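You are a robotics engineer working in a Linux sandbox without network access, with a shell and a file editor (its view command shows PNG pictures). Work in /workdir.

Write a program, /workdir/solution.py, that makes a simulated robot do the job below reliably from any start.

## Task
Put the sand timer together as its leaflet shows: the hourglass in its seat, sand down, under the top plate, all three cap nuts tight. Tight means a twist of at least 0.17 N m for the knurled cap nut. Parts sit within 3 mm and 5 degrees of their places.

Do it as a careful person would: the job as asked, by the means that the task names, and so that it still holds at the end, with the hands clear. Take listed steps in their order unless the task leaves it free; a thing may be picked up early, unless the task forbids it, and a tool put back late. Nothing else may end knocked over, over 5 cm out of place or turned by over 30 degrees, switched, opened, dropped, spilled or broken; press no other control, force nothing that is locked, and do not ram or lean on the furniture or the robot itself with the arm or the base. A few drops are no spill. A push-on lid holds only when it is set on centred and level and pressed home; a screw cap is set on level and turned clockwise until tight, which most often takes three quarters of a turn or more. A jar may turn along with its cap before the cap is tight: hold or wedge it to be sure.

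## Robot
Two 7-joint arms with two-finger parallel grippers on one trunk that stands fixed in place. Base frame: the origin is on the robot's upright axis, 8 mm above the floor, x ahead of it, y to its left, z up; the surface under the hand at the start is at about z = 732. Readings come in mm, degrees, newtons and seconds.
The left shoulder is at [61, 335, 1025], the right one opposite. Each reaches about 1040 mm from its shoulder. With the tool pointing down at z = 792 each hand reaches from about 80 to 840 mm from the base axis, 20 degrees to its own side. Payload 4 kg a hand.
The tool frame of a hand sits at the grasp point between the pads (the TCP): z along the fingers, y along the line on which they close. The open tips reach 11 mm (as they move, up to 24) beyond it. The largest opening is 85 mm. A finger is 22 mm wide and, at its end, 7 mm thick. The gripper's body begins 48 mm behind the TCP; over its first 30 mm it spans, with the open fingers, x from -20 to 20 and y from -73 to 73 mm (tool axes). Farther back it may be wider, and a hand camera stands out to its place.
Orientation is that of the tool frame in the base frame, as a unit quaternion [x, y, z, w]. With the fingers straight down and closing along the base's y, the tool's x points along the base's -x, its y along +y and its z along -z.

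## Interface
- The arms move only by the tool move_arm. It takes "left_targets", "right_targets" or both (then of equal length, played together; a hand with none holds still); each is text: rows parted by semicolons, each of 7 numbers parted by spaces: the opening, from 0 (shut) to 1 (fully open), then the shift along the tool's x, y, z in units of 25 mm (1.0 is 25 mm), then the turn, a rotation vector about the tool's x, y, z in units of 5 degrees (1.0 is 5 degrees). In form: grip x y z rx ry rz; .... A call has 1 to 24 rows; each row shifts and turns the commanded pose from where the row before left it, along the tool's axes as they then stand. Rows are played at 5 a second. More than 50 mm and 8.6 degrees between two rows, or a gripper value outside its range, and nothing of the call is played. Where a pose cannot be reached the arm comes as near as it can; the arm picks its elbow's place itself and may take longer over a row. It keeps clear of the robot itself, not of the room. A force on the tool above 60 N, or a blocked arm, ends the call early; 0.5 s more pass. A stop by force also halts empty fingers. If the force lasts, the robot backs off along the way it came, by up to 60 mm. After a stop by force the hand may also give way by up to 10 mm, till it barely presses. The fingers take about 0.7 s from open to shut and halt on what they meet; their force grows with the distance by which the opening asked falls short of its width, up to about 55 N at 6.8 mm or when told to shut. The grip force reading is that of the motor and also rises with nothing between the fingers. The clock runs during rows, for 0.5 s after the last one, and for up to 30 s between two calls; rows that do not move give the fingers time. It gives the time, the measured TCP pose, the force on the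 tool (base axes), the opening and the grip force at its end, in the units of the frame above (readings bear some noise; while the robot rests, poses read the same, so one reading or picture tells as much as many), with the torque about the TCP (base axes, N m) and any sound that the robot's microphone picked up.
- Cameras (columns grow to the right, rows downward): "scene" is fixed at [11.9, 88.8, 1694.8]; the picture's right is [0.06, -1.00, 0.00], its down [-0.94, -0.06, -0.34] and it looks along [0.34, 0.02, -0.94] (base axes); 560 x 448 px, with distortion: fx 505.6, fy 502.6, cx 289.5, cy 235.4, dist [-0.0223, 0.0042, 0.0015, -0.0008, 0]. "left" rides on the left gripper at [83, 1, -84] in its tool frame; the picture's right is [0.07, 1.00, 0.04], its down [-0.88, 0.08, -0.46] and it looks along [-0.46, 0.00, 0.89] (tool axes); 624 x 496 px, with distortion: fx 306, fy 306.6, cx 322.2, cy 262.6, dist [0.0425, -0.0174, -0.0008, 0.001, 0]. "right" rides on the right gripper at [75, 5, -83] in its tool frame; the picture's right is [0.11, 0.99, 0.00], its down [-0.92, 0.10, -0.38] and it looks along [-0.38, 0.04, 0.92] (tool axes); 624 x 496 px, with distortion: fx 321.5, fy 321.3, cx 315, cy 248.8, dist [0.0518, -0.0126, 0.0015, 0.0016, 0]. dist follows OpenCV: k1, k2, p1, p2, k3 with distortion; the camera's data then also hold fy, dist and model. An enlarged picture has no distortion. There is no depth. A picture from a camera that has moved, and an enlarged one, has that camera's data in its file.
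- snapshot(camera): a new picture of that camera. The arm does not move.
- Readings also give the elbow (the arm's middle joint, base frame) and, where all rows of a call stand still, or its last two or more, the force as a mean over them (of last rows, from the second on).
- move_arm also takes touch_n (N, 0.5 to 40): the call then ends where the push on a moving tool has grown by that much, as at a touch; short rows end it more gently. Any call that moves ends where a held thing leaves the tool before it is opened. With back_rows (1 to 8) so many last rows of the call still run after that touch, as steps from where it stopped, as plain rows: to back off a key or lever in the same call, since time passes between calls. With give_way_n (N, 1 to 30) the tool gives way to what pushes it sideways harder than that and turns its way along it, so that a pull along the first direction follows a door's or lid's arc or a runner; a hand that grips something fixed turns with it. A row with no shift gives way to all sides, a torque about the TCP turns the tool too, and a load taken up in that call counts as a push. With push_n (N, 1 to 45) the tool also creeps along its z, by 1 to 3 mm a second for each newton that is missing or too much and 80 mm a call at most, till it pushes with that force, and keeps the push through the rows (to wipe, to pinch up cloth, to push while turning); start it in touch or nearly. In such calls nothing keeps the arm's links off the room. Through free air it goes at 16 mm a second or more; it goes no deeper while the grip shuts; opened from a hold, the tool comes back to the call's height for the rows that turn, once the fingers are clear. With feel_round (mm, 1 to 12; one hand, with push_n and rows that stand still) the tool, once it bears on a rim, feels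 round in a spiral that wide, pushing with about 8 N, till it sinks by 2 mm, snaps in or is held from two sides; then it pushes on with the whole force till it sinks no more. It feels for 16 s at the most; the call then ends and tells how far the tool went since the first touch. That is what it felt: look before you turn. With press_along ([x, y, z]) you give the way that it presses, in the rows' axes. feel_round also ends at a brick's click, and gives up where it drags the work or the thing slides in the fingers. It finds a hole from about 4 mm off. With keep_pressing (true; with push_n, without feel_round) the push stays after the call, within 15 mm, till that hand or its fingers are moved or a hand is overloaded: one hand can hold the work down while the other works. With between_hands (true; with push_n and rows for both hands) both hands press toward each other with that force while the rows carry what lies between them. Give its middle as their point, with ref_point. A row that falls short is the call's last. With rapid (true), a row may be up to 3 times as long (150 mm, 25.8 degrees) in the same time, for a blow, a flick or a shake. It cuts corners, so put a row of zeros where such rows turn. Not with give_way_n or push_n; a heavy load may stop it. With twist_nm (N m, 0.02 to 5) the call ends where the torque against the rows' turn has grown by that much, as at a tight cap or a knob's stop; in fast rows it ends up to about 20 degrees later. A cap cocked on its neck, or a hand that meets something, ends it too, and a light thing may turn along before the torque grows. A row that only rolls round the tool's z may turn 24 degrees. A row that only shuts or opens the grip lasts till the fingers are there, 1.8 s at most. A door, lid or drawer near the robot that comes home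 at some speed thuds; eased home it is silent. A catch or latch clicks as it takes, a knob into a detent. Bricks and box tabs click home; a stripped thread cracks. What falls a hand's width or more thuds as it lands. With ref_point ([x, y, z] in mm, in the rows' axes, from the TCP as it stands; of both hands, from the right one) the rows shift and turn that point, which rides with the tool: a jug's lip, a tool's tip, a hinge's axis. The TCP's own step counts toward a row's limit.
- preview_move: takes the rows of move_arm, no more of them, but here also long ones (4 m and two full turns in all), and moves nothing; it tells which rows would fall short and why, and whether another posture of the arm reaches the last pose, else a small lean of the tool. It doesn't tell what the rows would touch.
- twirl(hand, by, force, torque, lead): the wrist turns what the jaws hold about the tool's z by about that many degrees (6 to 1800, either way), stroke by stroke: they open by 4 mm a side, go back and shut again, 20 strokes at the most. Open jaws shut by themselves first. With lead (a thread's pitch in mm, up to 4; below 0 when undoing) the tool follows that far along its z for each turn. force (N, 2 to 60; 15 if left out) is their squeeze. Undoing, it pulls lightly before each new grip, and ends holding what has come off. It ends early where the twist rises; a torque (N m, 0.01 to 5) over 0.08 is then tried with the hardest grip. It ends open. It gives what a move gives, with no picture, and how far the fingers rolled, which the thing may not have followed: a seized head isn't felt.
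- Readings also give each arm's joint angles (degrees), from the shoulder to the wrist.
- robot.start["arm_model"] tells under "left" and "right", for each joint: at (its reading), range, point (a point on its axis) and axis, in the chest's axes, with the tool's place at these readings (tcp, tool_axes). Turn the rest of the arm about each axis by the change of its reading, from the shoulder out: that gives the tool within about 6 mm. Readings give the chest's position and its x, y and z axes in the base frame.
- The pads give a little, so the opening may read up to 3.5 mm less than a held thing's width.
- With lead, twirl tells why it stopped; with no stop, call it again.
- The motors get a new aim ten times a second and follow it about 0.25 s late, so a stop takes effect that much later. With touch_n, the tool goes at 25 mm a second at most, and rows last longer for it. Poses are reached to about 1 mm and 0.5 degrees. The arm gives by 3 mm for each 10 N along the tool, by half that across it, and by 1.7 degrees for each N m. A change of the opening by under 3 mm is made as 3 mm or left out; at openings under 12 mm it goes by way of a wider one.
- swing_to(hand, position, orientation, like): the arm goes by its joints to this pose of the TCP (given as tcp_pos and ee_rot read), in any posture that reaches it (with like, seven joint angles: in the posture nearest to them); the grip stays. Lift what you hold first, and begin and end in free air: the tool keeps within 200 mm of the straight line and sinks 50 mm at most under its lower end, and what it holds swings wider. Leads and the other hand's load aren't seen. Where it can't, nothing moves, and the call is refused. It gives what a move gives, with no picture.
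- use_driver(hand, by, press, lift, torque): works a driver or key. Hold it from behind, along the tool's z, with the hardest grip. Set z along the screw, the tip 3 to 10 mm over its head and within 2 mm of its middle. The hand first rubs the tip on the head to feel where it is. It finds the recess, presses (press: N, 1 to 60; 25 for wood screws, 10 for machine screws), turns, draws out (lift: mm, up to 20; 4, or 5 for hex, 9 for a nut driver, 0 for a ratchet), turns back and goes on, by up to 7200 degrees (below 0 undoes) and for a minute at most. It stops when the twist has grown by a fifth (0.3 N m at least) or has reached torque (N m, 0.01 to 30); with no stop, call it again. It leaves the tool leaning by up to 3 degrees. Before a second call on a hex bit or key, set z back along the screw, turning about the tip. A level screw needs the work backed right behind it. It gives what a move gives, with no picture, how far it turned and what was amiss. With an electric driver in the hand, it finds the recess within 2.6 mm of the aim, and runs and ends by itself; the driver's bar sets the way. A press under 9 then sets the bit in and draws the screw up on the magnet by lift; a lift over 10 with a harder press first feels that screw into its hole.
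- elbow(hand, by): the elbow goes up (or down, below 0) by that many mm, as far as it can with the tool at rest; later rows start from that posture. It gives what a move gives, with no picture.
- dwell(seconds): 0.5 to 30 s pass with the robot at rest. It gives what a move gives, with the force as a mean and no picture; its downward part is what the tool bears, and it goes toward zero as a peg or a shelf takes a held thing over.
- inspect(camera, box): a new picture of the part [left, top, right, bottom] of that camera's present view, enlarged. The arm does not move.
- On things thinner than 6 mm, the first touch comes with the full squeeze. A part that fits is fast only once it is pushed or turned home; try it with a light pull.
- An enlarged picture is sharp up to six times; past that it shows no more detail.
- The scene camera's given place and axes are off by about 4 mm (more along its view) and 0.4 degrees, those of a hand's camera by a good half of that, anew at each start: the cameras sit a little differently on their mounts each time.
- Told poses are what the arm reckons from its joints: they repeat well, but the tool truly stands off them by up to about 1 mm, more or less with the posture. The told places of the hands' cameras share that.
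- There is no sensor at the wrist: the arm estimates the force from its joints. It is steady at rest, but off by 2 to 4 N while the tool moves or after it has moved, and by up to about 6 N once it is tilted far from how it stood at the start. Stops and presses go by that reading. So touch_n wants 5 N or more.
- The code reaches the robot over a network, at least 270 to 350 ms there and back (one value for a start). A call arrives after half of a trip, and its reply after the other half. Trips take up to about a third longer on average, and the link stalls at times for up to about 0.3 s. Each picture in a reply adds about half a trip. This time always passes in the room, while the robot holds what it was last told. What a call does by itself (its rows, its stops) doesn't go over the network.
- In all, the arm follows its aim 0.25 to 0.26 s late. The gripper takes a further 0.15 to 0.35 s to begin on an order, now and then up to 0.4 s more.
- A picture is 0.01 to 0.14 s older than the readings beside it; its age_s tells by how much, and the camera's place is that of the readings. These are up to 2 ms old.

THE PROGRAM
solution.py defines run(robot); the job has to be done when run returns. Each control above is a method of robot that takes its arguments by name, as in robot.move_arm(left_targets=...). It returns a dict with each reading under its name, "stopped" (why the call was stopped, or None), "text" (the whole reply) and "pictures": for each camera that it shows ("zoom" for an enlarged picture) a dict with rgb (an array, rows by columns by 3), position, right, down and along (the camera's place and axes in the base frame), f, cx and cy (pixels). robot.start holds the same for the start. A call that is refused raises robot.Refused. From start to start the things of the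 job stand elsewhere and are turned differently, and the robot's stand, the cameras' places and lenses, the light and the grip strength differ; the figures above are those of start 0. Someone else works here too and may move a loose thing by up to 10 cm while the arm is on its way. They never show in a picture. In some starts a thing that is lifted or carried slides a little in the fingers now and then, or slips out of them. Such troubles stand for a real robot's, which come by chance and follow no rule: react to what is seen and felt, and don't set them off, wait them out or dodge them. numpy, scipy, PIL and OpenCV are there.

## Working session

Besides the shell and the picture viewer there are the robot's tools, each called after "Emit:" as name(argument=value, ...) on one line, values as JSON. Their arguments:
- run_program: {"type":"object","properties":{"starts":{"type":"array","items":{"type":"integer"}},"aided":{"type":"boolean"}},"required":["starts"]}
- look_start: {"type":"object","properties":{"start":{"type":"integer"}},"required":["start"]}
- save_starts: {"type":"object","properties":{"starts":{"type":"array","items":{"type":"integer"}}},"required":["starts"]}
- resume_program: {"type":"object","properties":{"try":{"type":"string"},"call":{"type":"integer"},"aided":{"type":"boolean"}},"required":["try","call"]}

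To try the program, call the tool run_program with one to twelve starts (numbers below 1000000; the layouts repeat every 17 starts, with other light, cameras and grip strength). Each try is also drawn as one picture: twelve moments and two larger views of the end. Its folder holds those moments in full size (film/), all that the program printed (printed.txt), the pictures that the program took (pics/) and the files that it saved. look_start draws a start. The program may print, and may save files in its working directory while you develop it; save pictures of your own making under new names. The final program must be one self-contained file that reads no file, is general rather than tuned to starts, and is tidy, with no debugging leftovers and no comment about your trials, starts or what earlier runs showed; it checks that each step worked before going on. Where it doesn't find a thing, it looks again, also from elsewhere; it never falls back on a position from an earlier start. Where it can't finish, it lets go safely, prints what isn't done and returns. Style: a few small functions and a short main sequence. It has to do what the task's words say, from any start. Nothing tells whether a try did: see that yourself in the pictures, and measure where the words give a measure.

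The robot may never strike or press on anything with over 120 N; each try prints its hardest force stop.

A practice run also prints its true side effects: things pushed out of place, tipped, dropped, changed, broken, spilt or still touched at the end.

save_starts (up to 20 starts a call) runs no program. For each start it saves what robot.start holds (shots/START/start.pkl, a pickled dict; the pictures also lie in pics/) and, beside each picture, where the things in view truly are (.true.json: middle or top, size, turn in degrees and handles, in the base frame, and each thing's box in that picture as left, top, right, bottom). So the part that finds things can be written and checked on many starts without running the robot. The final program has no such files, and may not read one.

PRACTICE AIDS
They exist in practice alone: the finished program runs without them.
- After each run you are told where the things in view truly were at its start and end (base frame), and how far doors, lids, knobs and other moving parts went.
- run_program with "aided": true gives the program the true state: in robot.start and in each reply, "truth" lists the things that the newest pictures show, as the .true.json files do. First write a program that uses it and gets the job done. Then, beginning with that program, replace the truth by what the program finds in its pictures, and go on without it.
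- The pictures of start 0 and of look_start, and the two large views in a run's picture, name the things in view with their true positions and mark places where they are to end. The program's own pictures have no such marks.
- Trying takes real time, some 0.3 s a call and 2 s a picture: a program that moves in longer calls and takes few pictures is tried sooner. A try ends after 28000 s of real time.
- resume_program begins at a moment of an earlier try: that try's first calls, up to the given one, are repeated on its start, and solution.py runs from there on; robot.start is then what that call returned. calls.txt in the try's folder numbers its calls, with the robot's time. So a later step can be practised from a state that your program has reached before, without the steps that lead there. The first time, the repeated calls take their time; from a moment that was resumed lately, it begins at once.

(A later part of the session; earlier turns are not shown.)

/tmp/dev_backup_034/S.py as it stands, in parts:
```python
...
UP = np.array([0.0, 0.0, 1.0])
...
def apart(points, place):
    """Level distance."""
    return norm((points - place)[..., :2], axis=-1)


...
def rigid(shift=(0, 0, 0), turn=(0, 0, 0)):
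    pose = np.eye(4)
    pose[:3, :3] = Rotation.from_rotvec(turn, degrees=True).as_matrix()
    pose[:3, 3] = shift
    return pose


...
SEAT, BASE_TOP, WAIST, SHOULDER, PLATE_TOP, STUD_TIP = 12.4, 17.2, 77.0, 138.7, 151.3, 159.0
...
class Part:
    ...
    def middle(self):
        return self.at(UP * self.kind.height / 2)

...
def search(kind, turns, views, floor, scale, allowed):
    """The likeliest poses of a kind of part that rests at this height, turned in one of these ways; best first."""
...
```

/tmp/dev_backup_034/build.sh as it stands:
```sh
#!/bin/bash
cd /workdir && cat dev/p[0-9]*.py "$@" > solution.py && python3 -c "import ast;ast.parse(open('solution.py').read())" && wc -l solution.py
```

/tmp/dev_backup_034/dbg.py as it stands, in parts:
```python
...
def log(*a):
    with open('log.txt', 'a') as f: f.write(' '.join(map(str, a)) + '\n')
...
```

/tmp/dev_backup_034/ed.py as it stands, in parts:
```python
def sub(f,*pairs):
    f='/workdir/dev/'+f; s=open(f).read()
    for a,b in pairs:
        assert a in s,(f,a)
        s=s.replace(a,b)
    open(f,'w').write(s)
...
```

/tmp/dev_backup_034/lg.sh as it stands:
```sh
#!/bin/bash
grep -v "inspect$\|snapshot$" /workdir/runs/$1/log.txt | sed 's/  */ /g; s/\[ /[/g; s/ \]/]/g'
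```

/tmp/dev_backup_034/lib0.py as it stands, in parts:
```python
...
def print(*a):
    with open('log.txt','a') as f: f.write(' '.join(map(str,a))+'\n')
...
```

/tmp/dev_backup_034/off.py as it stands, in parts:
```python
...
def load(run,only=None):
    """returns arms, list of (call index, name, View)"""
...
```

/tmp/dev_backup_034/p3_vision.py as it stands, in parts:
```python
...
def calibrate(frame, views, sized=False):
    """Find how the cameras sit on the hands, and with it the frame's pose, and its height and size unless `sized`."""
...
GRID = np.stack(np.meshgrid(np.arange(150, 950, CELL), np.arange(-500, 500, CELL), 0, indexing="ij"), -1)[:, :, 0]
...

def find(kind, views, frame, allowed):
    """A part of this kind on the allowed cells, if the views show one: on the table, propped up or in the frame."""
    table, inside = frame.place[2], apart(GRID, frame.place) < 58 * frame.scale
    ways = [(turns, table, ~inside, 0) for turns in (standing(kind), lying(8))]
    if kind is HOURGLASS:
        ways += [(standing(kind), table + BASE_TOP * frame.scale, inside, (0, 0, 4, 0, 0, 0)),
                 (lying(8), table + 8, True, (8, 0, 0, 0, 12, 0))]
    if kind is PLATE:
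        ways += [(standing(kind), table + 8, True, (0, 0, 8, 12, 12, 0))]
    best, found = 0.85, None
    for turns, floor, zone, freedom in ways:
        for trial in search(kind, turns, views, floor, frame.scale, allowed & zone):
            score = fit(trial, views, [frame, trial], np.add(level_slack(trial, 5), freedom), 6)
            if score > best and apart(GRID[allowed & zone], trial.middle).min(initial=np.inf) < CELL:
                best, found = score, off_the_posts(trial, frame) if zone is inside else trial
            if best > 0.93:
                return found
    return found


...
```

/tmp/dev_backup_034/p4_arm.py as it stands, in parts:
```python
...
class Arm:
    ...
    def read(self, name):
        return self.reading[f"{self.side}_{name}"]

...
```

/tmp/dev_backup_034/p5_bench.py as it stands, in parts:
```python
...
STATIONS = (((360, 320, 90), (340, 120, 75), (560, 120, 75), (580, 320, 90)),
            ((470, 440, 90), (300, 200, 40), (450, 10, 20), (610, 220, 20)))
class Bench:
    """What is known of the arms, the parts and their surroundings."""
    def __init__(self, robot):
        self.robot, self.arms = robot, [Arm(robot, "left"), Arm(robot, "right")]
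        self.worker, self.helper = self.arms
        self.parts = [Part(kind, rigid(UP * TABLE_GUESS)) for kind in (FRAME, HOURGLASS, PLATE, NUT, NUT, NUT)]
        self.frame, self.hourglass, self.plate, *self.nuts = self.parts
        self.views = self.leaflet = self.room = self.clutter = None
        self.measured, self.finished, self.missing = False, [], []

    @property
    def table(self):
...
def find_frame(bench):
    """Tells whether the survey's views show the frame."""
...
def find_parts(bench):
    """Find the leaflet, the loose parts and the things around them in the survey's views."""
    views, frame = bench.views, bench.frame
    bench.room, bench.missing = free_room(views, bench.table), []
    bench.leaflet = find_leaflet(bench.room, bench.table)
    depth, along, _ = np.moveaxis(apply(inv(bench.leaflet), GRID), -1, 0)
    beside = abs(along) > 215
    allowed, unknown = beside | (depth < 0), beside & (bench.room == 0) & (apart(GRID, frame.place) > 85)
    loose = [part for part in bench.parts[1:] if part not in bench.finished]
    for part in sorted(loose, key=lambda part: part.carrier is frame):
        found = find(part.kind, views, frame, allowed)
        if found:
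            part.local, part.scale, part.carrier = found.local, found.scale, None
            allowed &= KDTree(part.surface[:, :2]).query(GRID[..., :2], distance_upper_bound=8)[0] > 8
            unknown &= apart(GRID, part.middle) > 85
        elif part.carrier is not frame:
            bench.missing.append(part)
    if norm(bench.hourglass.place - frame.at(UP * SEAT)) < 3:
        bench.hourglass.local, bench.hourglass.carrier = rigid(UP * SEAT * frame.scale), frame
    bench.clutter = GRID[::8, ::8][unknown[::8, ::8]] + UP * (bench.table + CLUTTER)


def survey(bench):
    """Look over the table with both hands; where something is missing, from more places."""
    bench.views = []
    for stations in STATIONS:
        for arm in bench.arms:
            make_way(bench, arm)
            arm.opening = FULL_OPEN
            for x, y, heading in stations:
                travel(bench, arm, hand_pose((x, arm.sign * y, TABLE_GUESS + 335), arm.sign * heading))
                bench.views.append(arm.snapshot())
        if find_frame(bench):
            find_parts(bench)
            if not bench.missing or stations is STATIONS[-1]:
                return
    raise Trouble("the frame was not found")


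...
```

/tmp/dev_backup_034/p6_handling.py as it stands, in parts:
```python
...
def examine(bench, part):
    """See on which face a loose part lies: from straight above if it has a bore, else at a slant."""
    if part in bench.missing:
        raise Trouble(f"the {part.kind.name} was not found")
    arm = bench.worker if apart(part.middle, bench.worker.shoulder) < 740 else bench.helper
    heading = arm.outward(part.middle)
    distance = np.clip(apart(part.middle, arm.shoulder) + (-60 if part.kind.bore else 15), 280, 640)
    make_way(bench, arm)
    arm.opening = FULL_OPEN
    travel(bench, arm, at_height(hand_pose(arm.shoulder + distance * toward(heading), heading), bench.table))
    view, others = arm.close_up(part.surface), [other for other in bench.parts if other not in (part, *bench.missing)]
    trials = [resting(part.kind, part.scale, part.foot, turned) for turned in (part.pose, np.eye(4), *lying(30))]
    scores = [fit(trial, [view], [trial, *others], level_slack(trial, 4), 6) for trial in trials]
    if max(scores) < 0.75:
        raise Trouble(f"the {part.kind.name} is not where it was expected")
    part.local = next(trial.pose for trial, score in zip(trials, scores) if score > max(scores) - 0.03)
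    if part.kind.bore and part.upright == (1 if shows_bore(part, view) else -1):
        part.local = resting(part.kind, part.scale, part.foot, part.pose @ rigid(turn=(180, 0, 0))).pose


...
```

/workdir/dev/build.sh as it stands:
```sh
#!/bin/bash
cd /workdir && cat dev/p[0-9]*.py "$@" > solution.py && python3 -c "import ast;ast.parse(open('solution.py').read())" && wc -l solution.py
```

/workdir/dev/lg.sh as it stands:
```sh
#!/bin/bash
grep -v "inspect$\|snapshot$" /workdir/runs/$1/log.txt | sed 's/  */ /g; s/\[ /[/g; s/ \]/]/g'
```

Emit:
run_program(starts=[51,57,82,98,91,80], aided=true)

```text
start 51: the program ran to its end; ended at 126 s after 67 calls; force stops 0; side effects: none; picture: runs/035_start51/film.png
truly, at the start (base frame, mm): sand timer frame middle [385.0, 70.0, 817.0], turned -161.0 degrees; hourglass middle [403.0, -112.0, 801.0], turned 152.0 degrees; three-armed top plate middle [328.0, 326.0, 738.0], turned -3.0 degrees; knurled cap nut middle [447.0, 162.0, 740.0], turned 44.0 degrees; knurled cap nut middle [265.0, 10.0, 740.0], turned -154.0 degrees; knurled cap nut middle [327.0, 186.0, 740.0], turned 13.0 degrees; business card box middle [461.0, 472.0, 739.0], turned -24.0 degrees; demo reel box middle [316.0, 452.0, 756.0], turned 6.0 degrees; red mailer right lid wing middle [498.0, 604.0, 733.0], turned to 0.0 degrees (shut 90.0, open 0.0); red mailer right back ear middle [408.0, 619.0, 733.0], turned to 0.0 degrees (shut 90.0, open 0.0); red mailer right inner wall middle [300.0, 567.0, 733.0], turned to 0.0 degrees (shut 90.0, open 0.0); yellow video plug middle [505.0, -235.0, 737.0], turned -101.0 degrees; yellow video lead middle [382.0, -269.0, 734.0]; red mailer right wall top middle [309.0, 600.0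, 733.0], turned to 0.0 degrees (shut 90.0, open 0.0); red mailer right outer wall middle [319.0, 634.0, 733.0], turned to -0.0 degrees (shut 90.0, open 0.0); leaflet middle [725.0, 161.0, 864.0], turned -90.0 degrees
truly, at the end (base frame, mm): sand timer frame middle [385.0, 70.0, 817.0], turned -161.0 degrees; hourglass middle [403.0, -112.0, 801.0], turned 152.0 degrees; three-armed top plate middle [328.0, 326.0, 738.0], turned -3.0 degrees; knurled cap nut middle [447.0, 162.0, 740.0], turned 44.0 degrees; knurled cap nut middle [265.0, 10.0, 740.0], turned -154.0 degrees; knurled cap nut middle [327.0, 186.0, 740.0], turned 13.0 degrees; demo reel box middle [316.0, 452.0, 756.0], turned 6.0 degrees; business card box middle [461.0, 472.0, 739.0], turned -24.0 degrees; red mailer right inner wall middle [300.0, 567.0, 733.0], turned to 0.0 degrees (shut 90.0, open 0.0); white sound lead middle [403.0, -419.0, 734.0]; red mailer right back ear middle [408.0, 619.0, 733.0], turned to 0.0 degrees (shut 90.0, open 0.0); white sound plug middle [510.0, -507.0, 737.0], turned -129.0 degrees; red mailer right outer wall middle [319.0, 634.0, 733.0], turned to -0.0 degrees (shut 90.0, open 0.0); red mailer right lid wing middle [498.0, 604.0, 733.0], turned to 0.0 degrees (shut 90.0, open 0.0); yellow video plug middle [493.0, -333.0, 737.0], turned -94.0 degrees; white sound plug middle [526.0, -345.0, 737.0], turned -74.0 degrees
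truly, parts that move: red mailer right lid wing turns from 90 (shut) to 0 (open) degrees: 0 at the start, 0 to 0 on the way, 0 at the end; red mailer right back ear turns from 90 (shut) to 0 (open) degrees: 0 at the start, 0 to 0 on the way, 0 at the end; red mailer right inner wall turns from 90 (shut) to 0 (open) degrees: 0 at the start, 0 to 0 on the way, 0 at the end; red mailer right wall top turns from 90 (shut) to 0 (open) degrees: 0 at the start, 0 to 0 on the way, 0 at the end; red mailer right outer wall turns from 90 (shut) to 0 (open) degrees: -0 at the start, -0 to -0 on the way, -0 at the end; red mailer back wall turns from 90 (shut) to 0 (open) degrees: -0 at the start, -0 to -0 on the way, -0 at the end; red mailer lid turns from 90 (shut) to 0 (open) degrees: -0 at the start, -0 to -0 on the way, -0 at the end
The sand timer is assembled.

start 57: the program ran to its end; ended at 103 s after 56 calls; force stops 0; side effects: none; picture: runs/035_start57/film.png
truly, at the start (base frame, mm): 
truly, at the end (base frame, mm): sand timer frame middle [594.0, -178.0, 833.0], turned 97.0 degrees; hourglass middle [479.0, 49.0, 818.0], turned -177.0 degrees; three-armed top plate middle [497.0, 210.0, 754.0], turned -152.0 degrees; knurled cap nut middle [658.0, 93.0, 756.0], turned -70.0 degrees; knurled cap nut middle [662.0, 46.0, 756.0], turned 119.0 degrees; knurled cap nut middle [497.0, -10.0, 756.0], turned 143.0 degrees; red mailer right inner wall middle [405.0, 529.0, 749.0], turned to 0.0 degrees (shut 90.0, open 0.0); red mailer right wall top middle [433.0, 551.0, 749.0], turned to 0.0 degrees (shut 90.0, open 0.0); red mailer right outer wall middle [460.0, 573.0, 749.0], turned to -0.0 degrees (shut 90.0, open 0.0);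 white sound lead middle [482.0, -548.0, 750.0]; demo reel box middle [423.0, 369.0, 755.0], turned 6.0 degrees; red mailer right back ear middle [523.0, 508.0, 749.0], turned to 0.0 degrees (shut 90.0, open 0.0); yellow video lead middle [456.0, -336.0, 750.0]; white sound plug middle [581.0, -487.0, 753.0], turned -88.0 degrees; red mailer right lid wing middle [588.0, 443.0, 749.0], turned to 0.0 degrees (shut 90.0, open 0.0); yellow video plug middle [569.0, -384.0, 753.0], turned -106.0 degrees
truly, parts that move: red mailer right inner wall turns from 90 (shut) to 0 (open) degrees: 0 at the start, 0 to 0 on the way, 0 at the end; red mailer right wall top turns from 90 (shut) to 0 (open) degrees: 0 at the start, 0 to 0 on the way, 0 at the end; red mailer right outer wall turns from 90 (shut) to 0 (open) degrees: -0 at the start, -0 to -0 on the way, -0 at the end; red mailer right back ear turns from 90 (shut) to 0 (open) degrees: 0 at the start, 0 to 0 on the way, 0 at the end; red mailer right lid wing turns from 90 (shut) to 0 (open) degrees: 0 at the start, 0 to 0 on the way, 0 at the end; red mailer back wall turns from 90 (shut) to 0 (open) degrees: -0 at the start, -0 to -0 on the way, -0 at the end; red mailer right front ear turns from 90 (shut) to 0 (open) degrees: -0 at the start, -0 to -0 on the way, -0 at the end
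The sand timer is assembled.

start 82: the program ran to its end; ended at 103 s after 59 calls; force stops 0; side effects: none; picture: runs/035_start82/film.png
truly, at the start (base frame, mm): sand timer frame middle [527.0, -25.0, 836.0], turned 5.0 degrees; hourglass middle [394.0, 16.0, 820.0], turned 1.0 degrees; three-armed top plate middle [567.0, 118.0, 755.0], turned 8.0 degrees; knurled cap nut middle [401.0, 134.0, 757.0], turned 155.0 degrees; knurled cap nut middle [406.0, 233.0, 757.0], turned -17.0 degrees; knurled cap nut middle [571.0, -242.0, 757.0], turned -68.0 degrees; business card box middle [529.0, 303.0, 775.0], turned -59.0 degrees; red mailer right lid wing middle [562.0, 451.0, 750.0], turned to 0.0 degrees (shut 90.0, open 0.0); demo reel box middle [408.0, 308.0, 756.0], turned 3.0 degrees; red mailer right back ear middle [477.0, 484.0, 750.0], turned to 0.0 degrees (shut 90.0, open 0.0); red mailer right inner wall middle [360.0, 457.0, 750.0], turned to 0.0 degrees (shut 90.0, open 0.0); red mailer right wall top middle [377.0, 487.0, 750.0], turned to 0.0 degrees (shut 90.0, open 0.0); red mailer right outer wall middle [393.0, 519.0, 750.0], turned to -0.0 degrees (shut 90.0, open 0.0); red mailer lid middle [615.0, 551.0, 750.0], turned to -0.0 degrees (shut 90.0, open 0.0); red mailer tuck flap middle [691.0, 510.0, 750.0], turned to -0.0 degrees (shut 90.0, open 0.0); red mailer back wall middle [536.0, 593.0, 750.0], turned to -0.0 degrees (shut 90.0, open 0.0)
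truly, at the end (base frame, mm): sand timer frame middle [527.0, -25.0, 836.0], turned 5.0 degrees; hourglass middle [394.0, 16.0, 820.0], turned 1.0 degrees; three-armed top plate middle [567.0, 118.0, 755.0], turned 8.0 degrees; knurled cap nut middle [401.0, 134.0, 757.0], turned 155.0 degrees; knurled cap nut middle [406.0, 233.0, 757.0], turned -17.0 degrees; knurled cap nut middle [571.0, -242.0, 757.0], turned -68.0 degrees; red mailer right outer wall middle [393.0, 519.0, 750.0], turned to -0.0 degrees (shut 90.0, open 0.0); white sound lead middle [379.0, -490.0, 751.0]; red mailer right wall top middle [377.0, 487.0, 750.0], turned to 0.0 degrees (shut 90.0, open 0.0); red mailer right inner wall middle [360.0, 457.0, 750.0], turned to 0.0 degrees (shut 90.0, open 0.0); yellow video plug middle [462.0, -513.0, 754.0], turned -157.0 degrees; white sound plug middle [452.0, -575.0, 753.0], turned -137.0 degrees; red mailer right back ear middle [477.0, 484.0, 750.0], turned to 0.0 degrees (shut 90.0, open 0.0); white sound plug middle [521.0, -502.0, 753.0], turned -102.0 degrees; yellow video lead middle [408.0, -381.0, 751.0]; red mailer back wall middle [536.0, 593.0, 750.0], turned to -0.0 degrees (shut 90.0, open 0.0)
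truly, parts that move: red mailer right lid wing turns from 90 (shut) to 0 (open) degrees: 0 at the start, 0 to 0 on the way, 0 at the end; red mailer right back ear turns from 90 (shut) to 0 (open) degrees: 0 at the start, 0 to 0 on the way, 0 at the end; red mailer right inner wall turns from 90 (shut) to 0 (open) degrees: 0 at the start, 0 to 0 on the way, 0 at the end; red mailer right wall top turns from 90 (shut) to 0 (open) degrees: 0 at the start, 0 to 0 on the way, 0 at the end; red mailer right outer wall turns from 90 (shut) to 0 (open) degrees: -0 at the start, -0 to -0 on the way, -0 at the end; red mailer lid turns from 90 (shut) to 0 (open) degrees: -0 at the start, -0 to -0 on the way, -0 at the end; red mailer tuck flap turns from 90 (shut) to 0 (open) degrees: -0 at the start, -0 to -0 on the way, -0 at the end; red mailer back wall turns from 90 (shut) to 0 (open) degrees: -0 at the start, -0 to -0 on the way, -0 at the end
The sand timer is assembled.

start 98: the program ran to its end; ended at 108 s after 60 calls; force stops 0; side effects: none; picture: runs/035_start98/film.png
truly, at the start (base frame, mm): sand timer frame middle [366.0, -62.0, 824.0], turned -69.0 degrees; hourglass middle [486.0, 228.0, 809.0], turned -142.0 degrees; three-armed top plate middle [553.0, 114.0, 748.0], turned 19.0 degrees; knurled cap nut middle [413.0, 285.0, 750.0], turned -174.0 degrees; knurled cap nut middle [380.0, 225.0, 750.0], turned -123.0 degrees; knurled cap nut middle [373.0, 23.0, 750.0], turned -83.0 degrees; yellow video plug middle [530.0, -235.0, 748.0], turned -70.0 degrees; business card box middle [476.0, 462.0, 750.0], turned 19.0 degrees; yellow video lead middle [428.0, -318.0, 744.0]; yellow video plug middle [558.0, -377.0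, 748.0], turned -103.0 degrees; leaflet middle [736.0, 38.0, 874.0], turned -85.0 degrees; demo reel box middle [317.0, 434.0, 750.0], turned -33.0 degrees; red mailer right inner wall middle [387.0, 525.0, 743.0], turned to 0.0 degrees (shut 90.0, open 0.0); red mailer right wall top middle [390.0, 559.0, 743.0], turned to 0.0 degrees (shut 90.0, open 0.0); red mailer right back ear middle [482.0, 598.0, 743.0], turned to 0.0 degrees (shut 90.0, open 0.0); red mailer right lid wing middle [574.0, 603.0, 743.0], turned to 0.0 degrees (shut 90.0, open 0.0)
truly, at the end (base frame, mm): sand timer frame middle [366.0, -62.0, 824.0], turned -69.0 degrees; hourglass middle [486.0, 228.0, 809.0], turned -142.0 degrees; three-armed top plate middle [553.0, 114.0, 748.0], turned 19.0 degrees; knurled cap nut middle [413.0, 285.0, 750.0], turned -174.0 degrees; knurled cap nut middle [380.0, 225.0, 750.0], turned -123.0 degrees; knurled cap nut middle [373.0, 23.0, 750.0], turned -83.0 degrees; red mailer right inner wall middle [387.0, 525.0, 743.0], turned to 0.0 degrees (shut 90.0, open 0.0); red mailer right wall top middle [390.0, 559.0, 743.0], turned to 0.0 degrees (shut 90.0, open 0.0); white sound lead middle [398.0, -472.0, 744.0]; red mailer right outer wall middle [392.0, 595.0, 743.0], turned to -0.0 degrees (shut 90.0, open 0.0); demo reel box middle [317.0, 434.0, 750.0], turned -33.0 degrees; business card box middle [476.0, 462.0, 750.0], turned 19.0 degrees; red mailer right front ear middle [303.0, 609.0, 743.0], turned to -0.0 degrees (shut 90.0, open 0.0); red mailer right back ear middle [482.0, 598.0, 743.0], turned to 0.0 degrees (shut 90.0, open 0.0); white sound plug middle [517.0, -537.0, 747.0], turned -101.0 degrees; white sound plug middle [513.0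, -450.0, 747.0], turned -120.0 degrees
truly, parts that move: red mailer right inner wall turns from 90 (shut) to 0 (open) degrees: 0 at the start, 0 to 0 on the way, 0 at the end; red mailer right wall top turns from 90 (shut) to 0 (open) degrees: 0 at the start, 0 to 0 on the way, 0 at the end; red mailer right back ear turns from 90 (shut) to 0 (open) degrees: 0 at the start, 0 to 0 on the way, 0 at the end; red mailer right lid wing turns from 90 (shut) to 0 (open) degrees: 0 at the start, 0 to 0 on the way, 0 at the end; red mailer right outer wall turns from 90 (shut) to 0 (open) degrees: -0 at the start, -0 to -0 on the way, -0 at the end; red mailer right front ear turns from 90 (shut) to 0 (open) degrees: -0 at the start, -0 to -0 on the way, -0 at the end
The sand timer is assembled.

start 91: the program ran to its end; ended at 105 s after 56 calls; force stops 0; side effects: none; picture: runs/035_start91/film.png
truly, at the start (base frame, mm): 
truly, at the end (base frame, mm): sand timer frame middle [594.0, -178.0, 833.0], turned 97.0 degrees; hourglass middle [479.0, 49.0, 818.0], turned -177.0 degrees; three-armed top plate middle [497.0, 210.0, 754.0], turned -152.0 degrees; knurled cap nut middle [658.0, 93.0, 756.0], turned -70.0 degrees; knurled cap nut middle [662.0, 46.0, 756.0], turned 119.0 degrees; knurled cap nut middle [497.0, -10.0, 756.0], turned 143.0 degrees; red mailer right inner wall middle [405.0, 529.0, 749.0], turned to 0.0 degrees (shut 90.0, open 0.0); red mailer right wall top middle [433.0, 551.0, 749.0], turned to 0.0 degrees (shut 90.0, open 0.0); white sound lead middle [479.0, -547.0, 750.0]; red mailer right outer wall middle [460.0, 573.0, 749.0], turned to -0.0 degrees (shut 90.0, open 0.0); red mailer right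 front ear middle [412.0, 649.0, 749.0], turned to -0.0 degrees (shut 90.0, open 0.0); demo reel box middle [423.0, 369.0, 755.0], turned 6.0 degrees; red mailer right back ear middle [523.0, 508.0, 749.0], turned to 0.0 degrees (shut 90.0, open 0.0); white sound plug middle [576.0, -488.0, 753.0], turned -90.0 degrees; yellow video lead middle [456.0, -335.0, 750.0]; red mailer right lid wing middle [588.0, 443.0, 749.0], turned to 0.0 degrees (shut 90.0, open 0.0)
truly, parts that move: red mailer right inner wall turns from 90 (shut) to 0 (open) degrees: 0 at the start, 0 to 0 on the way, 0 at the end; red mailer right wall top turns from 90 (shut) to 0 (open) degrees: 0 at the start, 0 to 0 on the way, 0 at the end; red mailer right outer wall turns from 90 (shut) to 0 (open) degrees: -0 at the start, -0 to -0 on the way, -0 at the end; red mailer right back ear turns from 90 (shut) to 0 (open) degrees: 0 at the start, 0 to 0 on the way, 0 at the end; red mailer right lid wing turns from 90 (shut) to 0 (open) degrees: 0 at the start, 0 to 0 on the way, 0 at the end; red mailer right front ear turns from 90 (shut) to 0 (open) degrees: -0 at the start, -0 to -0 on the way, -0 at the end; red mailer front wall turns from 90 (shut) to 0 (open) degrees: 0 at the start, 0 to 0 on the way, 0 at the end
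The sand timer is assembled.

start 80: the program ran to its end; ended at 108 s after 60 calls; force stops 0; side effects: none; picture: runs/035_start80/film.png
truly, at the start (base frame, mm): sand timer frame middle [510.0, -86.0, 829.0], turned -106.0 degrees; hourglass middle [531.0, 55.0, 814.0], turned -166.0 degrees; three-armed top plate middle [370.0, 170.0, 752.0], turned -52.0 degrees; knurled cap nut middle [333.0, -160.0, 754.0], turned 116.0 degrees; knurled cap nut middle [395.0, 42.0, 754.0], turned -117.0 degrees; knurled cap nut middle [440.0, -169.0, 754.0], turned 66.0 degrees; business card box middle [467.0, 289.0, 753.0], turned -31.0 degrees; yellow video plug middle [552.0, -389.0, 751.0], turned -80.0 degrees; demo reel box middle [334.0, 288.0, 753.0], turned -4.0 degrees; red mailer right lid wing middle [451.0, 387.0, 747.0], turned to 0.0 degrees (shut 90.0, open 0.0); yellow video lead middle [424.0, -439.0, 748.0]; leaflet middle [753.0, -30.0, 878.0], turned -86.0 degrees; red mailer right back ear middle [366.0, 421.0, 747.0], turned to 0.0 degrees (shut 90.0, open 0.0); red mailer tuck flap middle [580.0, 446.0, 747.0], turned to -0.0 degrees (shut 90.0, open 0.0); red mailer lid middle [505.0, 486.0, 747.0], turned to -0.0 degrees (shut 90.0, open 0.0); white sound plug middle [464.0, -521.0, 750.0], turned -46.0 degrees
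truly, at the end (base frame, mm): sand timer frame middle [510.0, -86.0, 829.0], turned -106.0 degrees; hourglass middle [531.0, 55.0, 814.0], turned -166.0 degrees; three-armed top plate middle [370.0, 170.0, 752.0], turned -52.0 degrees; knurled cap nut middle [333.0, -160.0, 754.0], turned 116.0 degrees; knurled cap nut middle [395.0, 42.0, 754.0], turned -117.0 degrees; knurled cap nut middle [440.0, -169.0, 754.0], turned 66.0 degrees; red mailer back wall middle [426.0, 529.0, 747.0], turned to -0.0 degrees (shut 90.0, open 0.0); red mailer middle [346.0, 572.0, 747.0], turned -118.0 degrees; white sound plug middle [464.0, -521.0, 750.0], turned -46.0 degrees; yellow video lead middle [424.0, -439.0, 748.0]; red mailer right back ear middle [366.0, 421.0, 747.0], turned to 0.0 degrees (shut 90.0, open 0.0); white sound lead middle [404.0, -625.0, 748.0]; red mailer right outer wall middle [282.0, 455.0, 747.0], turned to -0.0 degrees (shut 90.0, open 0.0); red mailer lid middle [505.0, 486.0, 747.0], turned to -0.0 degrees (shut 90.0, open 0.0); yellow video plug middle [526.0, -522.0, 751.0], turned -118.0 degrees; red mailer right wall top middle [266.0, 424.0, 747.0], turned to 0.0 degrees (shut 90.0, open 0.0)
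truly, parts that move: red mailer right lid wing turns from 90 (shut) to 0 (open) degrees: 0 at the start, 0 to 0 on the way, 0 at the end; red mailer right back ear turns from 90 (shut) to 0 (open) degrees: 0 at the start, 0 to 0 on the way, 0 at the end; red mailer tuck flap turns from 90 (shut) to 0 (open) degrees: -0 at the start, -0 to -0 on the way, -0 at the end; red mailer lid turns from 90 (shut) to 0 (open) degrees: -0 at the start, -0 to -0 on the way, -0 at the end; red mailer right outer wall turns from 90 (shut) to 0 (open) degrees: -0 at the start, -0 to -0 on the way, -0 at the end; red mailer right inner wall turns from 90 (shut) to 0 (open) degrees: 0 at the start, 0 to 0 on the way, 0 at the end; red mailer right wall top turns from 90 (shut) to 0 (open) degrees: 0 at the start, 0 to 0 on the way, 0 at the end; red mailer back wall turns from 90 (shut) to 0 (open) degrees: -0 at the start, -0 to -0 on the way, -0 at the end
The sand timer is assembled.
```

```bash
cd /workdir; for s in 51 57 82 98 91 80; do echo == $s; dev/lg.sh 035_start$s | grep "CAND\|EXAM" | python3 -c "
import sys,re
for l in sys.stdin:
    if 'CAND' in l: c=l.strip()
    else:
        v=[float(x) for x in re.findall(r'\d\.\d\d(?!\d)',l.split(']')[-1].split('bore')[0])]
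        print(c,'-> close',max(v) if v else None)
"; done; dev/lg.sh 034_start98 | grep -n "survey>travel\|PRINT" | awk '{print $1,$2,$3,$4}' | tr '\n' ';' | sed 's/assemble>survey>travel//g' | cut -c1-2500
```

```text
== 51
CAND top plate 0.99 [328.85 316.29 737.67] -> close 0.96
CAND cap nut 0.79 [507.74 -237.63 739.69] -> close 0.37
CAND cap nut 0.78 [496.41 -334.51 739.69] -> close 0.37
CAND cap nut 0.76 [509.7 -238.9 742.28] -> close 0.38
CAND cap nut 0.76 [778.01 -402.54 742.28] -> close 0.28
CAND cap nut 0.71 [498.48 -235.82 739.69] -> close 0.39
== 57
CAND top plate 1.00 [493.25 218.25 751.53] -> close 1.0
CAND cap nut 0.79 [582.07 -301.18 753.57] -> close 0.34
CAND cap nut 0.78 [572.57 -384.64 753.57] -> close 0.32
CAND cap nut 0.72 [581.12 -300.54 756.2] -> close 0.34
CAND cap nut 0.70 [562.44 -381.68 753.57] -> close 0.35
CAND cap nut 0.64 [571.76 -385.17 756.2] -> close 0.32
== 82
CAND top plate 1.00 [568.35 108.12 753.56] -> close 1.0
CAND cap nut 0.81 [557.98 -332.1 755.64] -> close 0.35
CAND cap nut 0.73 [557.64 -332.76 758.31] -> close 0.36
CAND hourglass 0.61 [367.22 -27.73 770.72] -> close 0.27
CAND hourglass 0.58 [414.51 63.01 770.72] -> close 0.12
CAND cap nut 0.56 [390.66 417.66 755.64] -> close 0.32
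== 98
CAND top plate 0.99 [555.22 104.77 750.95] -> close 1.0
CAND cap nut 0.76 [561.89 -379.24 752.89] -> close 0.46
CAND cap nut 0.76 [550.72 -376.49 752.89] -> close 0.43
CAND cap nut 0.74 [534. -234.05 752.89] -> close 0.48
CAND cap nut 0.73 [561.03 -378.15 755.4] -> close 0.46
CAND cap nut 0.72 [523.95 -237.74 752.89] -> close 0.38
== 91
CAND top plate 0.99 [494.2 218.68 757.43] -> close 1.0
CAND cap nut 0.76 [574.09 -384.37 759.47] -> close 0.36
CAND cap nut 0.73 [584.41 -300.56 759.47] -> close 0.36
CAND cap nut 0.72 [573.95 -300.56 759.47] -> close 0.36
CAND cap nut 0.72 [582.65 -300.03 762.09] -> close 0.38
CAND cap nut 0.71 [574.1 -384.52 762.09] -> close 0.36
== 80
CAND top plate 1.00 [365.66 162.97 752.98] -> close 0.99
CAND cap nut 0.74 [557.82 -391.01 754.96] -> close 0.43
CAND cap nut 0.68 [546.86 -392.75 754.96] -> close 0.37
CAND hourglass 0.61 [524.15 101.04 769.37] -> close 0.21
CAND cap nut 0.58 [282.65 353.14 754.96] -> close 0.33
CAND cap nut 0.58 [283.61 351.44 757.52] -> close 0.32
6:6  l t16;7:7  l t19;8:9  l t22;9:11  l t25;10:13  l t28;15:19  r t36;16:21  r t39;17:23  r t42;18:25  r t44;166:PRINT Trouble: the right;177:139  l t275;178:141  l t278;179:143  l t282;180:145  l t286;185:151  r t296;186:153  r t299;187:155  r t302;188:157  r t305;228:PRINT Trouble: the right;239:186  l t366;240:188  l t369;241:190  l t372;242:192  l t375;247:198  r t385;248:200  r t388;249:202  r t392;250:204  r t395;427:PRINT Trouble: the left;438:341  l t867;439:343  l t871;440:345  l t874;441:347  l t878;446:353  r t888;447:355  r t891;448:357  r t894;449:359  r t898;470:365  l t910;471:367  l t914;472:369  l t917;473:371  l t920;478:377  r t930;479:379  r t934;480:381  r t937;481:383  r t941;513:PRINT Trouble: the right;524:409  l t1000;525:411  l t1002;526:413  l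 t1006;527:415  l t1008;532:421  r t1018;533:423  r t1021;534:425  r t1024;535:427  r t1027;554:433  l t1040;555:435  l t1043;556:437  l t1047;557:439  l t1050;562:445  r t1061;563:447  r t1065;564:449  r t1068;565:451  r t1071;684:PRINT Trouble: the cap;695:543  l t1437;696:545  l t1440;697:547  l t1443;698:549  l t1446;703:555  r t1456;704:557  r t1459;705:559  r t1462;706:561  r t1465;725:567  l t1479;726:569  l t1483;727:571  l t1487;728:573  l t1491;733:579  r t1502;734:581  r t1506;735:583  r t1509;736:585  r t1513;887:PRINT The sand timer;
```

```bash
cd /workdir/dev; cat ed.py; python3 - <<'EOF'
from ed import sub
sub('p3_vision.py',
('''def find(kind, views, frame, allowed):
    """A part of this kind on the allowed cells, if the views show one: on the table, propped up or in the frame."""
    table,''', '''def find(kind, views, scene, allowed, least):
    """A part of this kind on the allowed cells, if one fits better than `least`: flat, propped up or in the frame."""
    frame = scene[0]
    table,'''),
("    best, found = 0.85, None\n", "    best, found = least, None\n"),
("fit(trial, views, [frame, trial], np.add", "fit(trial, views, [*scene, trial], np.add"))
sub('p5_bench.py',
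("        self.measured, self.finished, self.missing = False, [], []\n",
 "        self.measured, self.finished, self.missing = False, [], []\n        self.ruled_out = np.zeros(GRID.shape[:2], bool)   # where a close look has shown no part\n"),
('''    """Find the leaflet, the loose parts and the things around them in the survey's views."""
    views, frame = bench.views, bench.frame
''', '''    """Find the leaflet, the loose parts and the things around them in the survey's views.

    Once there are no more places to look from, a poor likeness will do: a close look decides about it later.
    """
    views, frame, scene = bench.views, bench.frame, [bench.frame, *bench.finished]
'''),
('''        found = find(part.kind, views, frame, allowed)
''', '''        found = find(part.kind, views, scene, allowed, 0.85)
        if not found and bench.looked_everywhere and part.carrier is not frame:
            found = find(part.kind, views, scene, allowed & ~bench.ruled_out, 0.68)
'''),
("        self.measured, self.finished, self.missing = False, [], []\n",
 "        self.measured, self.looked_everywhere, self.finished, self.missing = False, False, [], []\n"),
('''        if find_frame(bench):
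            find_parts(bench)
            if not bench.missing or stations is STATIONS[-1]:
''', '''        bench.looked_everywhere = stations is STATIONS[-1]
        if find_frame(bench):
            find_parts(bench)
            if not bench.missing or bench.looked_everywhere:
'''))
sub('p6_handling.py',
('''    if max(scores) < 0.75:
''', '''    if max(scores) < 0.75:
        bench.ruled_out |= apart(GRID, part.middle) < 25
'''))
EOF
cat > t22.py <<'EOF'
from off import *
def go(run,calls,fr,riders):
    arms,V=load(run,only=calls)
    b=S.Bench.__new__(S.Bench); rb=arms['left'].robot; S.Bench.__init__(b,rb); b.arms=list(arms.values()); b.worker,b.helper=b.arms
    f=b.frame; f.local=S.rigid(fr[:3],S.UP*fr[3]); f.scale=fr[4]; b.measured=True
    S.calibrate(f,V[:8],sized=True)
    seats=[S.UP*S.SEAT,S.UP*S.SHOULDER]
    for p,s in zip(b.parts[1:3],seats): p.local=S.rigid(s*f.scale); p.scale=f.scale; p.carrier=f; b.finished.append(p)
    ofit=S.fit
    def fit(part,*a,**k):
        q=ofit(part,*a,**k)
        if q>0.78: print('    ',part.kind.name,'%.2f'%q,part.middle,part.upright)
        return q
    S.fit=fit
    for n in (8,16):
        b.views=V[8:8+n]; b.looked_everywhere=n==16; S.find_frame(b); S.find_parts(b)
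        print(n,[(p.middle.round(),p.upright) for p in b.nuts if p not in b.missing])
    S.fit=ofit
first=[7,8,10,12,14,20,22,24,26]
first=[8,10,12,14,20,22,24,26]
go('034_start98',first+[342,344,346,348,354,356,358,360,366,368,370,372,378,380,382,384],(366,-62,742.1,21,1.035),2)
EOF
grep -n snapshot ../runs/034_start98/log.txt | head -9;  grep -n snapshot ../runs/034_start91/log.txt | head -9; python3 t22.py
```

```text
def sub(f,*pairs):
    f='/workdir/dev/'+f; s=open(f).read()
    for a,b in pairs:
        assert a in s,(f,a)
        s=s.replace(a,b)
    open(f,'w').write(s)
def block(f,start,end,new):
    f='/workdir/dev/'+f; s=open(f).read(); a=s.index(start); b=s.index(end,a+1) if end else len(s)
    open(f,'w').write(s[:a]+new+s[b:])
8:8 assemble>survey>snapshot snapshot
10:10 assemble>survey>snapshot snapshot
12:12 assemble>survey>snapshot snapshot
14:14 assemble>survey>snapshot snapshot
20:20 assemble>survey>snapshot snapshot
22:22 assemble>survey>snapshot snapshot
24:24 assemble>survey>snapshot snapshot
26:26 assemble>survey>snapshot snapshot
206:140 assemble>survey>snapshot snapshot
8:8 assemble>survey>snapshot snapshot
10:10 assemble>survey>snapshot snapshot
12:12 assemble>survey>snapshot snapshot
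14:14 assemble>survey>snapshot snapshot
20:20 assemble>survey>snapshot snapshot
22:22 assemble>survey>snapshot snapshot
24:24 assemble>survey>snapshot snapshot
26:26 assemble>survey>snapshot snapshot
170:112 assemble>survey>snapshot snapshot
     frame 0.98 [366.36 -63.83 824.38] 1
     cap nut 1.00 [317.91 146.37 750.59] 1
     cap nut 1.00 [372.91  21.1  750.59] 1
8 [(array([318., 146., 751.]), 1), (array([373.,  21., 751.]), 1)]
     frame 0.97 [366.5  -63.27 824.38] 1
     cap nut 1.00 [317.9  146.46 750.59] 1
     cap nut 1.00 [373.17  21.47 750.59] 1
     cap nut 0.78 [ 534.12 -233.52  750.59] 1
     cap nut 0.78 [ 534.12 -233.52  750.59] 1
16 [(array([318., 146., 751.]), 1), (array([373.,  21., 751.]), 1), (array([ 534., -234.,  751.]), 1)]
```

```bash
cd /workdir/dev; sed -i '$d' t22.py; cat >> t22.py <<'EOF'
go('034_start91',first+[291,293,295,297,303,305,307,309,315,317,319,321,327,329,331,333],(594.5,-178,747.8,66.3,1.081),2)
EOF
python3 t22.py; grep -n "find(\|find_parts\|missing" p*.py; awk 'length>120' p*.py; grep -n "" ../runs/034_start91/calls.txt | sed -n '1,5p;225,260p' | cut -c1-150; cat drop.py; cat catch.py
```

```text
     frame 0.98 [ 595.79 -176.06  833.74] 1
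     cap nut 1.00 [660.19  95.29 756.66] 1
     cap nut 0.84 [494.93  -6.12 756.66] 1
     cap nut 0.82 [517.09  -6.56 756.66] 1
     cap nut 0.78 [ 574.74 -384.18  756.66] 1
     cap nut 0.80 [517.51  -5.85 759.31] 0
     cap nut 0.84 [493.82  -5.61 759.31] 0
     cap nut 0.84 [494.93  -6.12 756.66] 1
     cap nut 0.82 [517.09  -6.56 756.66] 1
     cap nut 0.78 [ 574.74 -384.18  756.66] 1
     cap nut 0.80 [517.51  -5.85 759.31] 0
     cap nut 0.84 [493.82  -5.61 759.31] 0
8 [(array([660.,  95., 757.]), 1)]
     frame 0.94 [ 595.7  -176.3   833.74] 1
     cap nut 1.00 [659.76  95.02 756.66] 1
     cap nut 0.83 [494.53  -6.34 756.66] 1
     cap nut 0.85 [516.84  -6.61 756.66] 1
     cap nut 0.78 [ 576.74 -300.4   756.66] 1
     cap nut 0.84 [517.37  -6.62 759.31] 0
     cap nut 0.84 [493.21  -5.96 759.31] 0
     cap nut 0.83 [494.53  -6.34 756.66] 1
     cap nut 0.78 [ 576.74 -300.4   756.66] 1
     cap nut 0.84 [493.21  -5.96 759.31] 0
     cap nut 0.83 [494.53  -6.34 756.66] 1
     cap nut 0.78 [ 576.74 -300.4   756.66] 1
     cap nut 0.84 [493.21  -5.96 759.31] 0
16 [(array([660.,  95., 757.]), 1), (array([517.,  -7., 757.]), 1), (array([493.,  -6., 759.]), 0)]
p3_vision.py:167:def find(kind, views, scene, allowed, least):
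p5_bench.py:16:        self.measured, self.looked_everywhere, self.finished, self.missing = False, False, [], []
p5_bench.py:27:        parts = [part.surface for part in self.parts if part not in (but, *self.missing)]
p5_bench.py:138:def find_parts(bench):
p5_bench.py:144:    bench.room, bench.missing = free_room(views, bench.table), []
p5_bench.py:151:        found = find(part.kind, views, scene, allowed, 0.85)
p5_bench.py:153:            found = find(part.kind, views, scene, allowed & ~bench.ruled_out, 0.68)
p5_bench.py:159:            bench.missing.append(part)
p5_bench.py:166:    """Look over the table with both hands; where something is missing, from more places."""
p5_bench.py:177:            find_parts(bench)
p5_bench.py:178:            if not bench.missing or bench.looked_everywhere:
p5_bench.py:221:    find_parts(bench)
p6_handling.py:12:    if part in bench.missing:
p6_handling.py:20:    view, others = arm.close_up(part.surface), [other for other in bench.parts if other not in (part, *bench.missing)]
1:1 0.9 s move_arm
2:2 1.3 s preview_move
3:3 7.0 s move_arm
4:4 9.1 s move_arm
5:5 10.2 s swing_to
225:225 450.5 s swing_to
226:226 453.5 s move_arm
227:227 454.0 s snapshot
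228:228 456.4 s move_arm
229:229 456.8 s snapshot
230:230 460.1 s move_arm
231:231 460.5 s snapshot
232:232 463.0 s move_arm
233:233 463.4 s snapshot
234:234 464.7 s move_arm
235:235 465.1 s preview_move
236:236 468.7 s move_arm
237:237 470.9 s swing_to
238:238 474.1 s move_arm
239:239 474.6 s snapshot
240:240 477.1 s move_arm
241:241 477.5 s snapshot
242:242 480.1 s move_arm
243:243 480.5 s snapshot
244:244 483.0 s move_arm
245:245 483.5 s snapshot
246:246 490.0 s move_arm
247:247 490.4 s inspect
248:248 491.7 s preview_move
249:249 494.8 s move_arm
250:250 500.5 s move_arm
251:251 502.3 s move_arm
252:252 505.0 s move_arm
253:253 505.5 s inspect
254:254 507.8 s move_arm
255:255 509.6 s move_arm
256:256 511.0 s move_arm
257:257 513.5 s move_arm
258:258 515.6 s move_arm
259:259 516.1 s preview_move
260:260 525.7 s move_arm

# ==== experiment: let each kind of part fall once or twice somewhere on its way, to exercise the recovery
_travel, LEFT = travel, {'hourglass': 1, 'top plate': 2, 'cap nut': 0}
def travel(bench, arm, goal):
    part = bench.load(arm); caller = traceback.extract_stack()[-2].name
    if part and LEFT[part.kind.name] and caller.startswith('put_'):
        LEFT[part.kind.name] -= 1
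        rng = np.random.default_rng(int(abs(arm.pose[0, 3]) * 1000))
        path = arm.path(route(bench, arm, goal), 14); k = rng.integers(1, len(path))
        if part.kind is HOURGLASS: k = max(k, len(path) - 1 - k % 8)
        for first in range(0, k, ROWS): arm.reading = arm.robot.move_arm(**arm.targets(path[first:min(first + ROWS, k) + 1]))
        arm.opening = arm.width + 6; tail = (path[k:k + 4] + [path[-1]] * 4)[:4]
        arm.reading = arm.robot.move_arm(**arm.targets(tail)); arm.aim = arm.pose; arm.opening = 0
        arm.reading = arm.robot.move_arm(**arm.targets([arm.aim] * 5))
        raise Trouble(f'TEST DROP of the {part.kind.name} at {k}/{len(path)} {arm.pose[:3, 3].round()}')
    _travel(bench, arm, goal)
_find_parts = find_parts
def find_parts(bench):
    _find_parts(bench)
    log('   FOUND', *[(p.kind.name[:3], p.middle.round().tolist(), p.pose[:3, 2].round(2).tolist()) if p not in bench.missing else 'MISSING' for p in bench.parts if p not in bench.finished])
    T = {}
    for n, kw, r in bench.robot.rec[-24:]:
        if n == 'snapshot':
            for t in r.get('truth', []):
                if t['name'] in ('hourglass', 'three-armed top plate', 'knurled cap nut', 'sand timer frame'): T[tuple(t['centre'])] = (t['name'][-5:], t['centre'], t.get('tilt'))
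    log('   TRUTH', *T.values())
_install = install
def install(bench, part, put):
    if part.kind is not NUT: _install(bench, part, put)

# ==== experiment: never trust the sinking of a nut, and skip the tightening
def tighten(bench, nut): pass
ATTEMPTS = 4
```

```bash
cd /workdir; cat > dev/slips.py <<'EOF'
import glob,re,numpy as np
n=0
for f in sorted(glob.glob('/workdir/runs/0[1-3]*/log.txt')):
    L=open(f).read().split('\n'); frame=None; grasp=None; kind=None
    for i,l in enumerate(L):
        if 'FIT frame' in l:
            m=re.search(r'at \[([^\]]*)\]',l)
            if m: frame=np.array(m.group(1).split(),float)
        if 'FIT' in l and 'frame' not in l: kind=l.split()[1]
        m=re.search(r' t(\d+) \[([^\]]*)\]',l)
        if m:
            p=np.array(m.group(2).split(','),float); t=int(m.group(1))
            if 'pick>jaws' in l: grasp=p; tg=t; k=kind
            if 'left the tool' in l or 'held thing left' in l:
                n+=1
                print(f.split('/')[3],k,l.split()[1][-34:],'dt',t-tg,'moved %.0f up %.0f'%(np.linalg.norm((p-grasp)[:2]),(p-grasp)[2]),'to frame %.0f'%np.linalg.norm((p-frame)[:2]))
print(n)
EOF
python3 dev/slips.py
```

```text
017_start34 top pick dt 1 moved 0 up 50 to frame 159
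017_start35 cap put_nut>carry>travel dt 5 moved 198 up 218 to frame 60
017_start35 cap make_safe>set_down>creep dt 80 moved 310 up 166 to frame 171
020_start38 hourglass put_hourglass>travel dt 10 moved 131 up 53 to frame 1
020_start40 hourglass pick dt 2 moved 1 up 36 to frame 255
020_start40 top put_plate>travel dt 4 moved 1 up 99 to frame 151
020_start40 cap pick dt 2 moved 0 up 49 to frame 287
020_start40 cap pick dt 2 moved 1 up 49 to frame 279
020_start40 cap set_down>creep dt 15 moved 170 up 102 to frame 168
020_start42 top put_plate>travel dt 8 moved 141 up 218 to frame 266
020_start42 cap put_nut>travel dt 4 moved 0 up 165 to frame 183
020_start42 cap set_down>travel dt 7 moved 48 up 214 to frame 154
020_start42 cap pick dt 2 moved 1 up 50 to frame 166
023_start38 hourglass withdraw>make_safe>set_down>travel dt 22 moved 69 up 54 to frame 161
025_start2 hourglass pick dt 2 moved 0 up 36 to frame 82
025_start2 cap pick dt 1 moved 0 up 38 to frame 134
025_start2 cap put_nut>travel dt 7 moved 125 up 117 to frame 145
025_start5 hourglass pick dt 2 moved 0 up 50 to frame 121
025_start5 hourglass put_hourglass dt 3 moved 1 up 50 to frame 122
025_start5 top put_plate>travel dt 3 moved 13 up 62 to frame 143
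026_start12 hourglass put_hourglass>travel dt 9 moved 87 up 50 to frame 89
026_start5 top set_down>travel dt 5 moved 47 up 25 to frame 214
026_start5 cap set_down>travel dt 4 moved 55 up 37 to frame 150
027_start12 hourglass withdraw>make_safe>set_down>travel dt 3 moved 0 up 50 to frame 28
027_start12 top assemble>put_plate>travel dt 4 moved 1 up 47 to frame 251
027_start4 hourglass assemble>pick dt 2 moved 1 up 34 to frame 154
029_start51 top assemble>pick dt 1 moved 0 up 46 to frame 143
029_start55 top assemble>pick dt 3 moved 0 up 49 to frame 309
029_start56 hourglass withdraw>make_safe>set_down>travel dt 19 moved 142 up 49 to frame 251
029_start57 top assemble>set_down>travel dt 4 moved 62 up 39 to frame 369
029_start57 cap assemble>put_nut>travel dt 7 moved 130 up 202 to frame 104
029_start57 cap assemble>set_down>travel dt 11 moved 43 up 38 to frame 243
029_start57 cap assemble>put_nut>travel dt 4 moved 52 up 40 to frame 191
029_start57 cap assemble>set_down>travel dt 12 moved 59 up 38 to frame 263
029_start57 cap assemble>put_nut>travel dt 3 moved 1 up 46 to frame 176
029_start62 hourglass assemble>pick dt 2 moved 0 up 42 to frame 137
029_start62 hourglass withdraw>make_safe>set_down>travel dt 13 moved 127 up 52 to frame 14
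034_start85 hourglass assemble>put_hourglass dt 4 moved 1 up 51 to frame 182
034_start85 cap assemble>put_nut>travel>guarded dt 4 moved 2 up 131 to frame 129
034_start91 top assemble>set_down>travel>guarded dt 7 moved 64 up 39 to frame 369
034_start91 cap assemble>pick dt 1 moved 6 up 33 to frame 223
034_start91 cap assemble>pick dt 2 moved 11 up 45 to frame 216
034_start91 cap assemble>put_nut>travel>guarded dt 7 moved 176 up 172 to frame 114
034_start91 cap assemble>pick dt 2 moved 0 up 34 to frame 279
034_start98 top assemble>put_plate>travel>guarded dt 7 moved 76 up 77 to frame 139
034_start98 top assemble>put_plate>travel>guarded dt 7 moved 24 up 111 to frame 148
034_start98 cap assemble>set_down>travel>guarded dt 11 moved 167 up 40 to frame 206
034_start98 cap assemble>put_nut>travel>guarded dt 4 moved 7 up 40 to frame 209
48
```

```bash
cd /workdir; cat > dev/pair.py <<'EOF'


# ==== experiment: go on from a state with the plate on, and skip the tightening
def tighten(bench, nut): pass
_find_frame, ONCE = find_frame, []
def find_frame(bench):
    if not ONCE:
        ONCE.append(1); f = bench.frame
        f.local, f.scale, bench.measured = rigid((594.5, -178, 747.8), UP * 66.3), 1.081, True
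        bench.helper, bench.worker = bench.arms
        for p, z in zip(bench.parts[1:3], (SEAT, SHOULDER)):
            p.local, p.scale, p.carrier = rigid(UP * z * f.scale), f.scale, f; bench.finished.append(p)
        for arm, e in zip(bench.arms, ERRS): arm.camera_error = np.array(e)
    return _find_frame(bench)
ATTEMPTS = 8
EOF
cd dev; cat > t23.py <<'EOF'
from off import *
import re
calls=[int(l.split()[0]) for l in open('/workdir/runs/034_start91/log.txt') if 'measure>locate' in l and 'inspect' in l]
arms,V=load('034_start91',only=[8,10,12,14]+calls)
f=S.Part(S.FRAME,S.rigid((594.5,-178,747.8),S.UP*66.3),1.081)
S.calibrate(f,V,sized=True);S.calibrate(f,V,sized=True)
print(f.place,f.yaw,file=sys.stderr)
print('ERRS =',[a.camera_error.tolist() for a in arms.values()])
EOF
python3 t23.py >> pair.py; cd ..; dev/build.sh dev/dbg.py dev/pair.py; sed -n 289p runs/034_start91/calls.txt
```

```text
1287 solution.py
289 585.9 s swing_to[ 594.36 -177.8   747.8 ] 66.51693434867418
```

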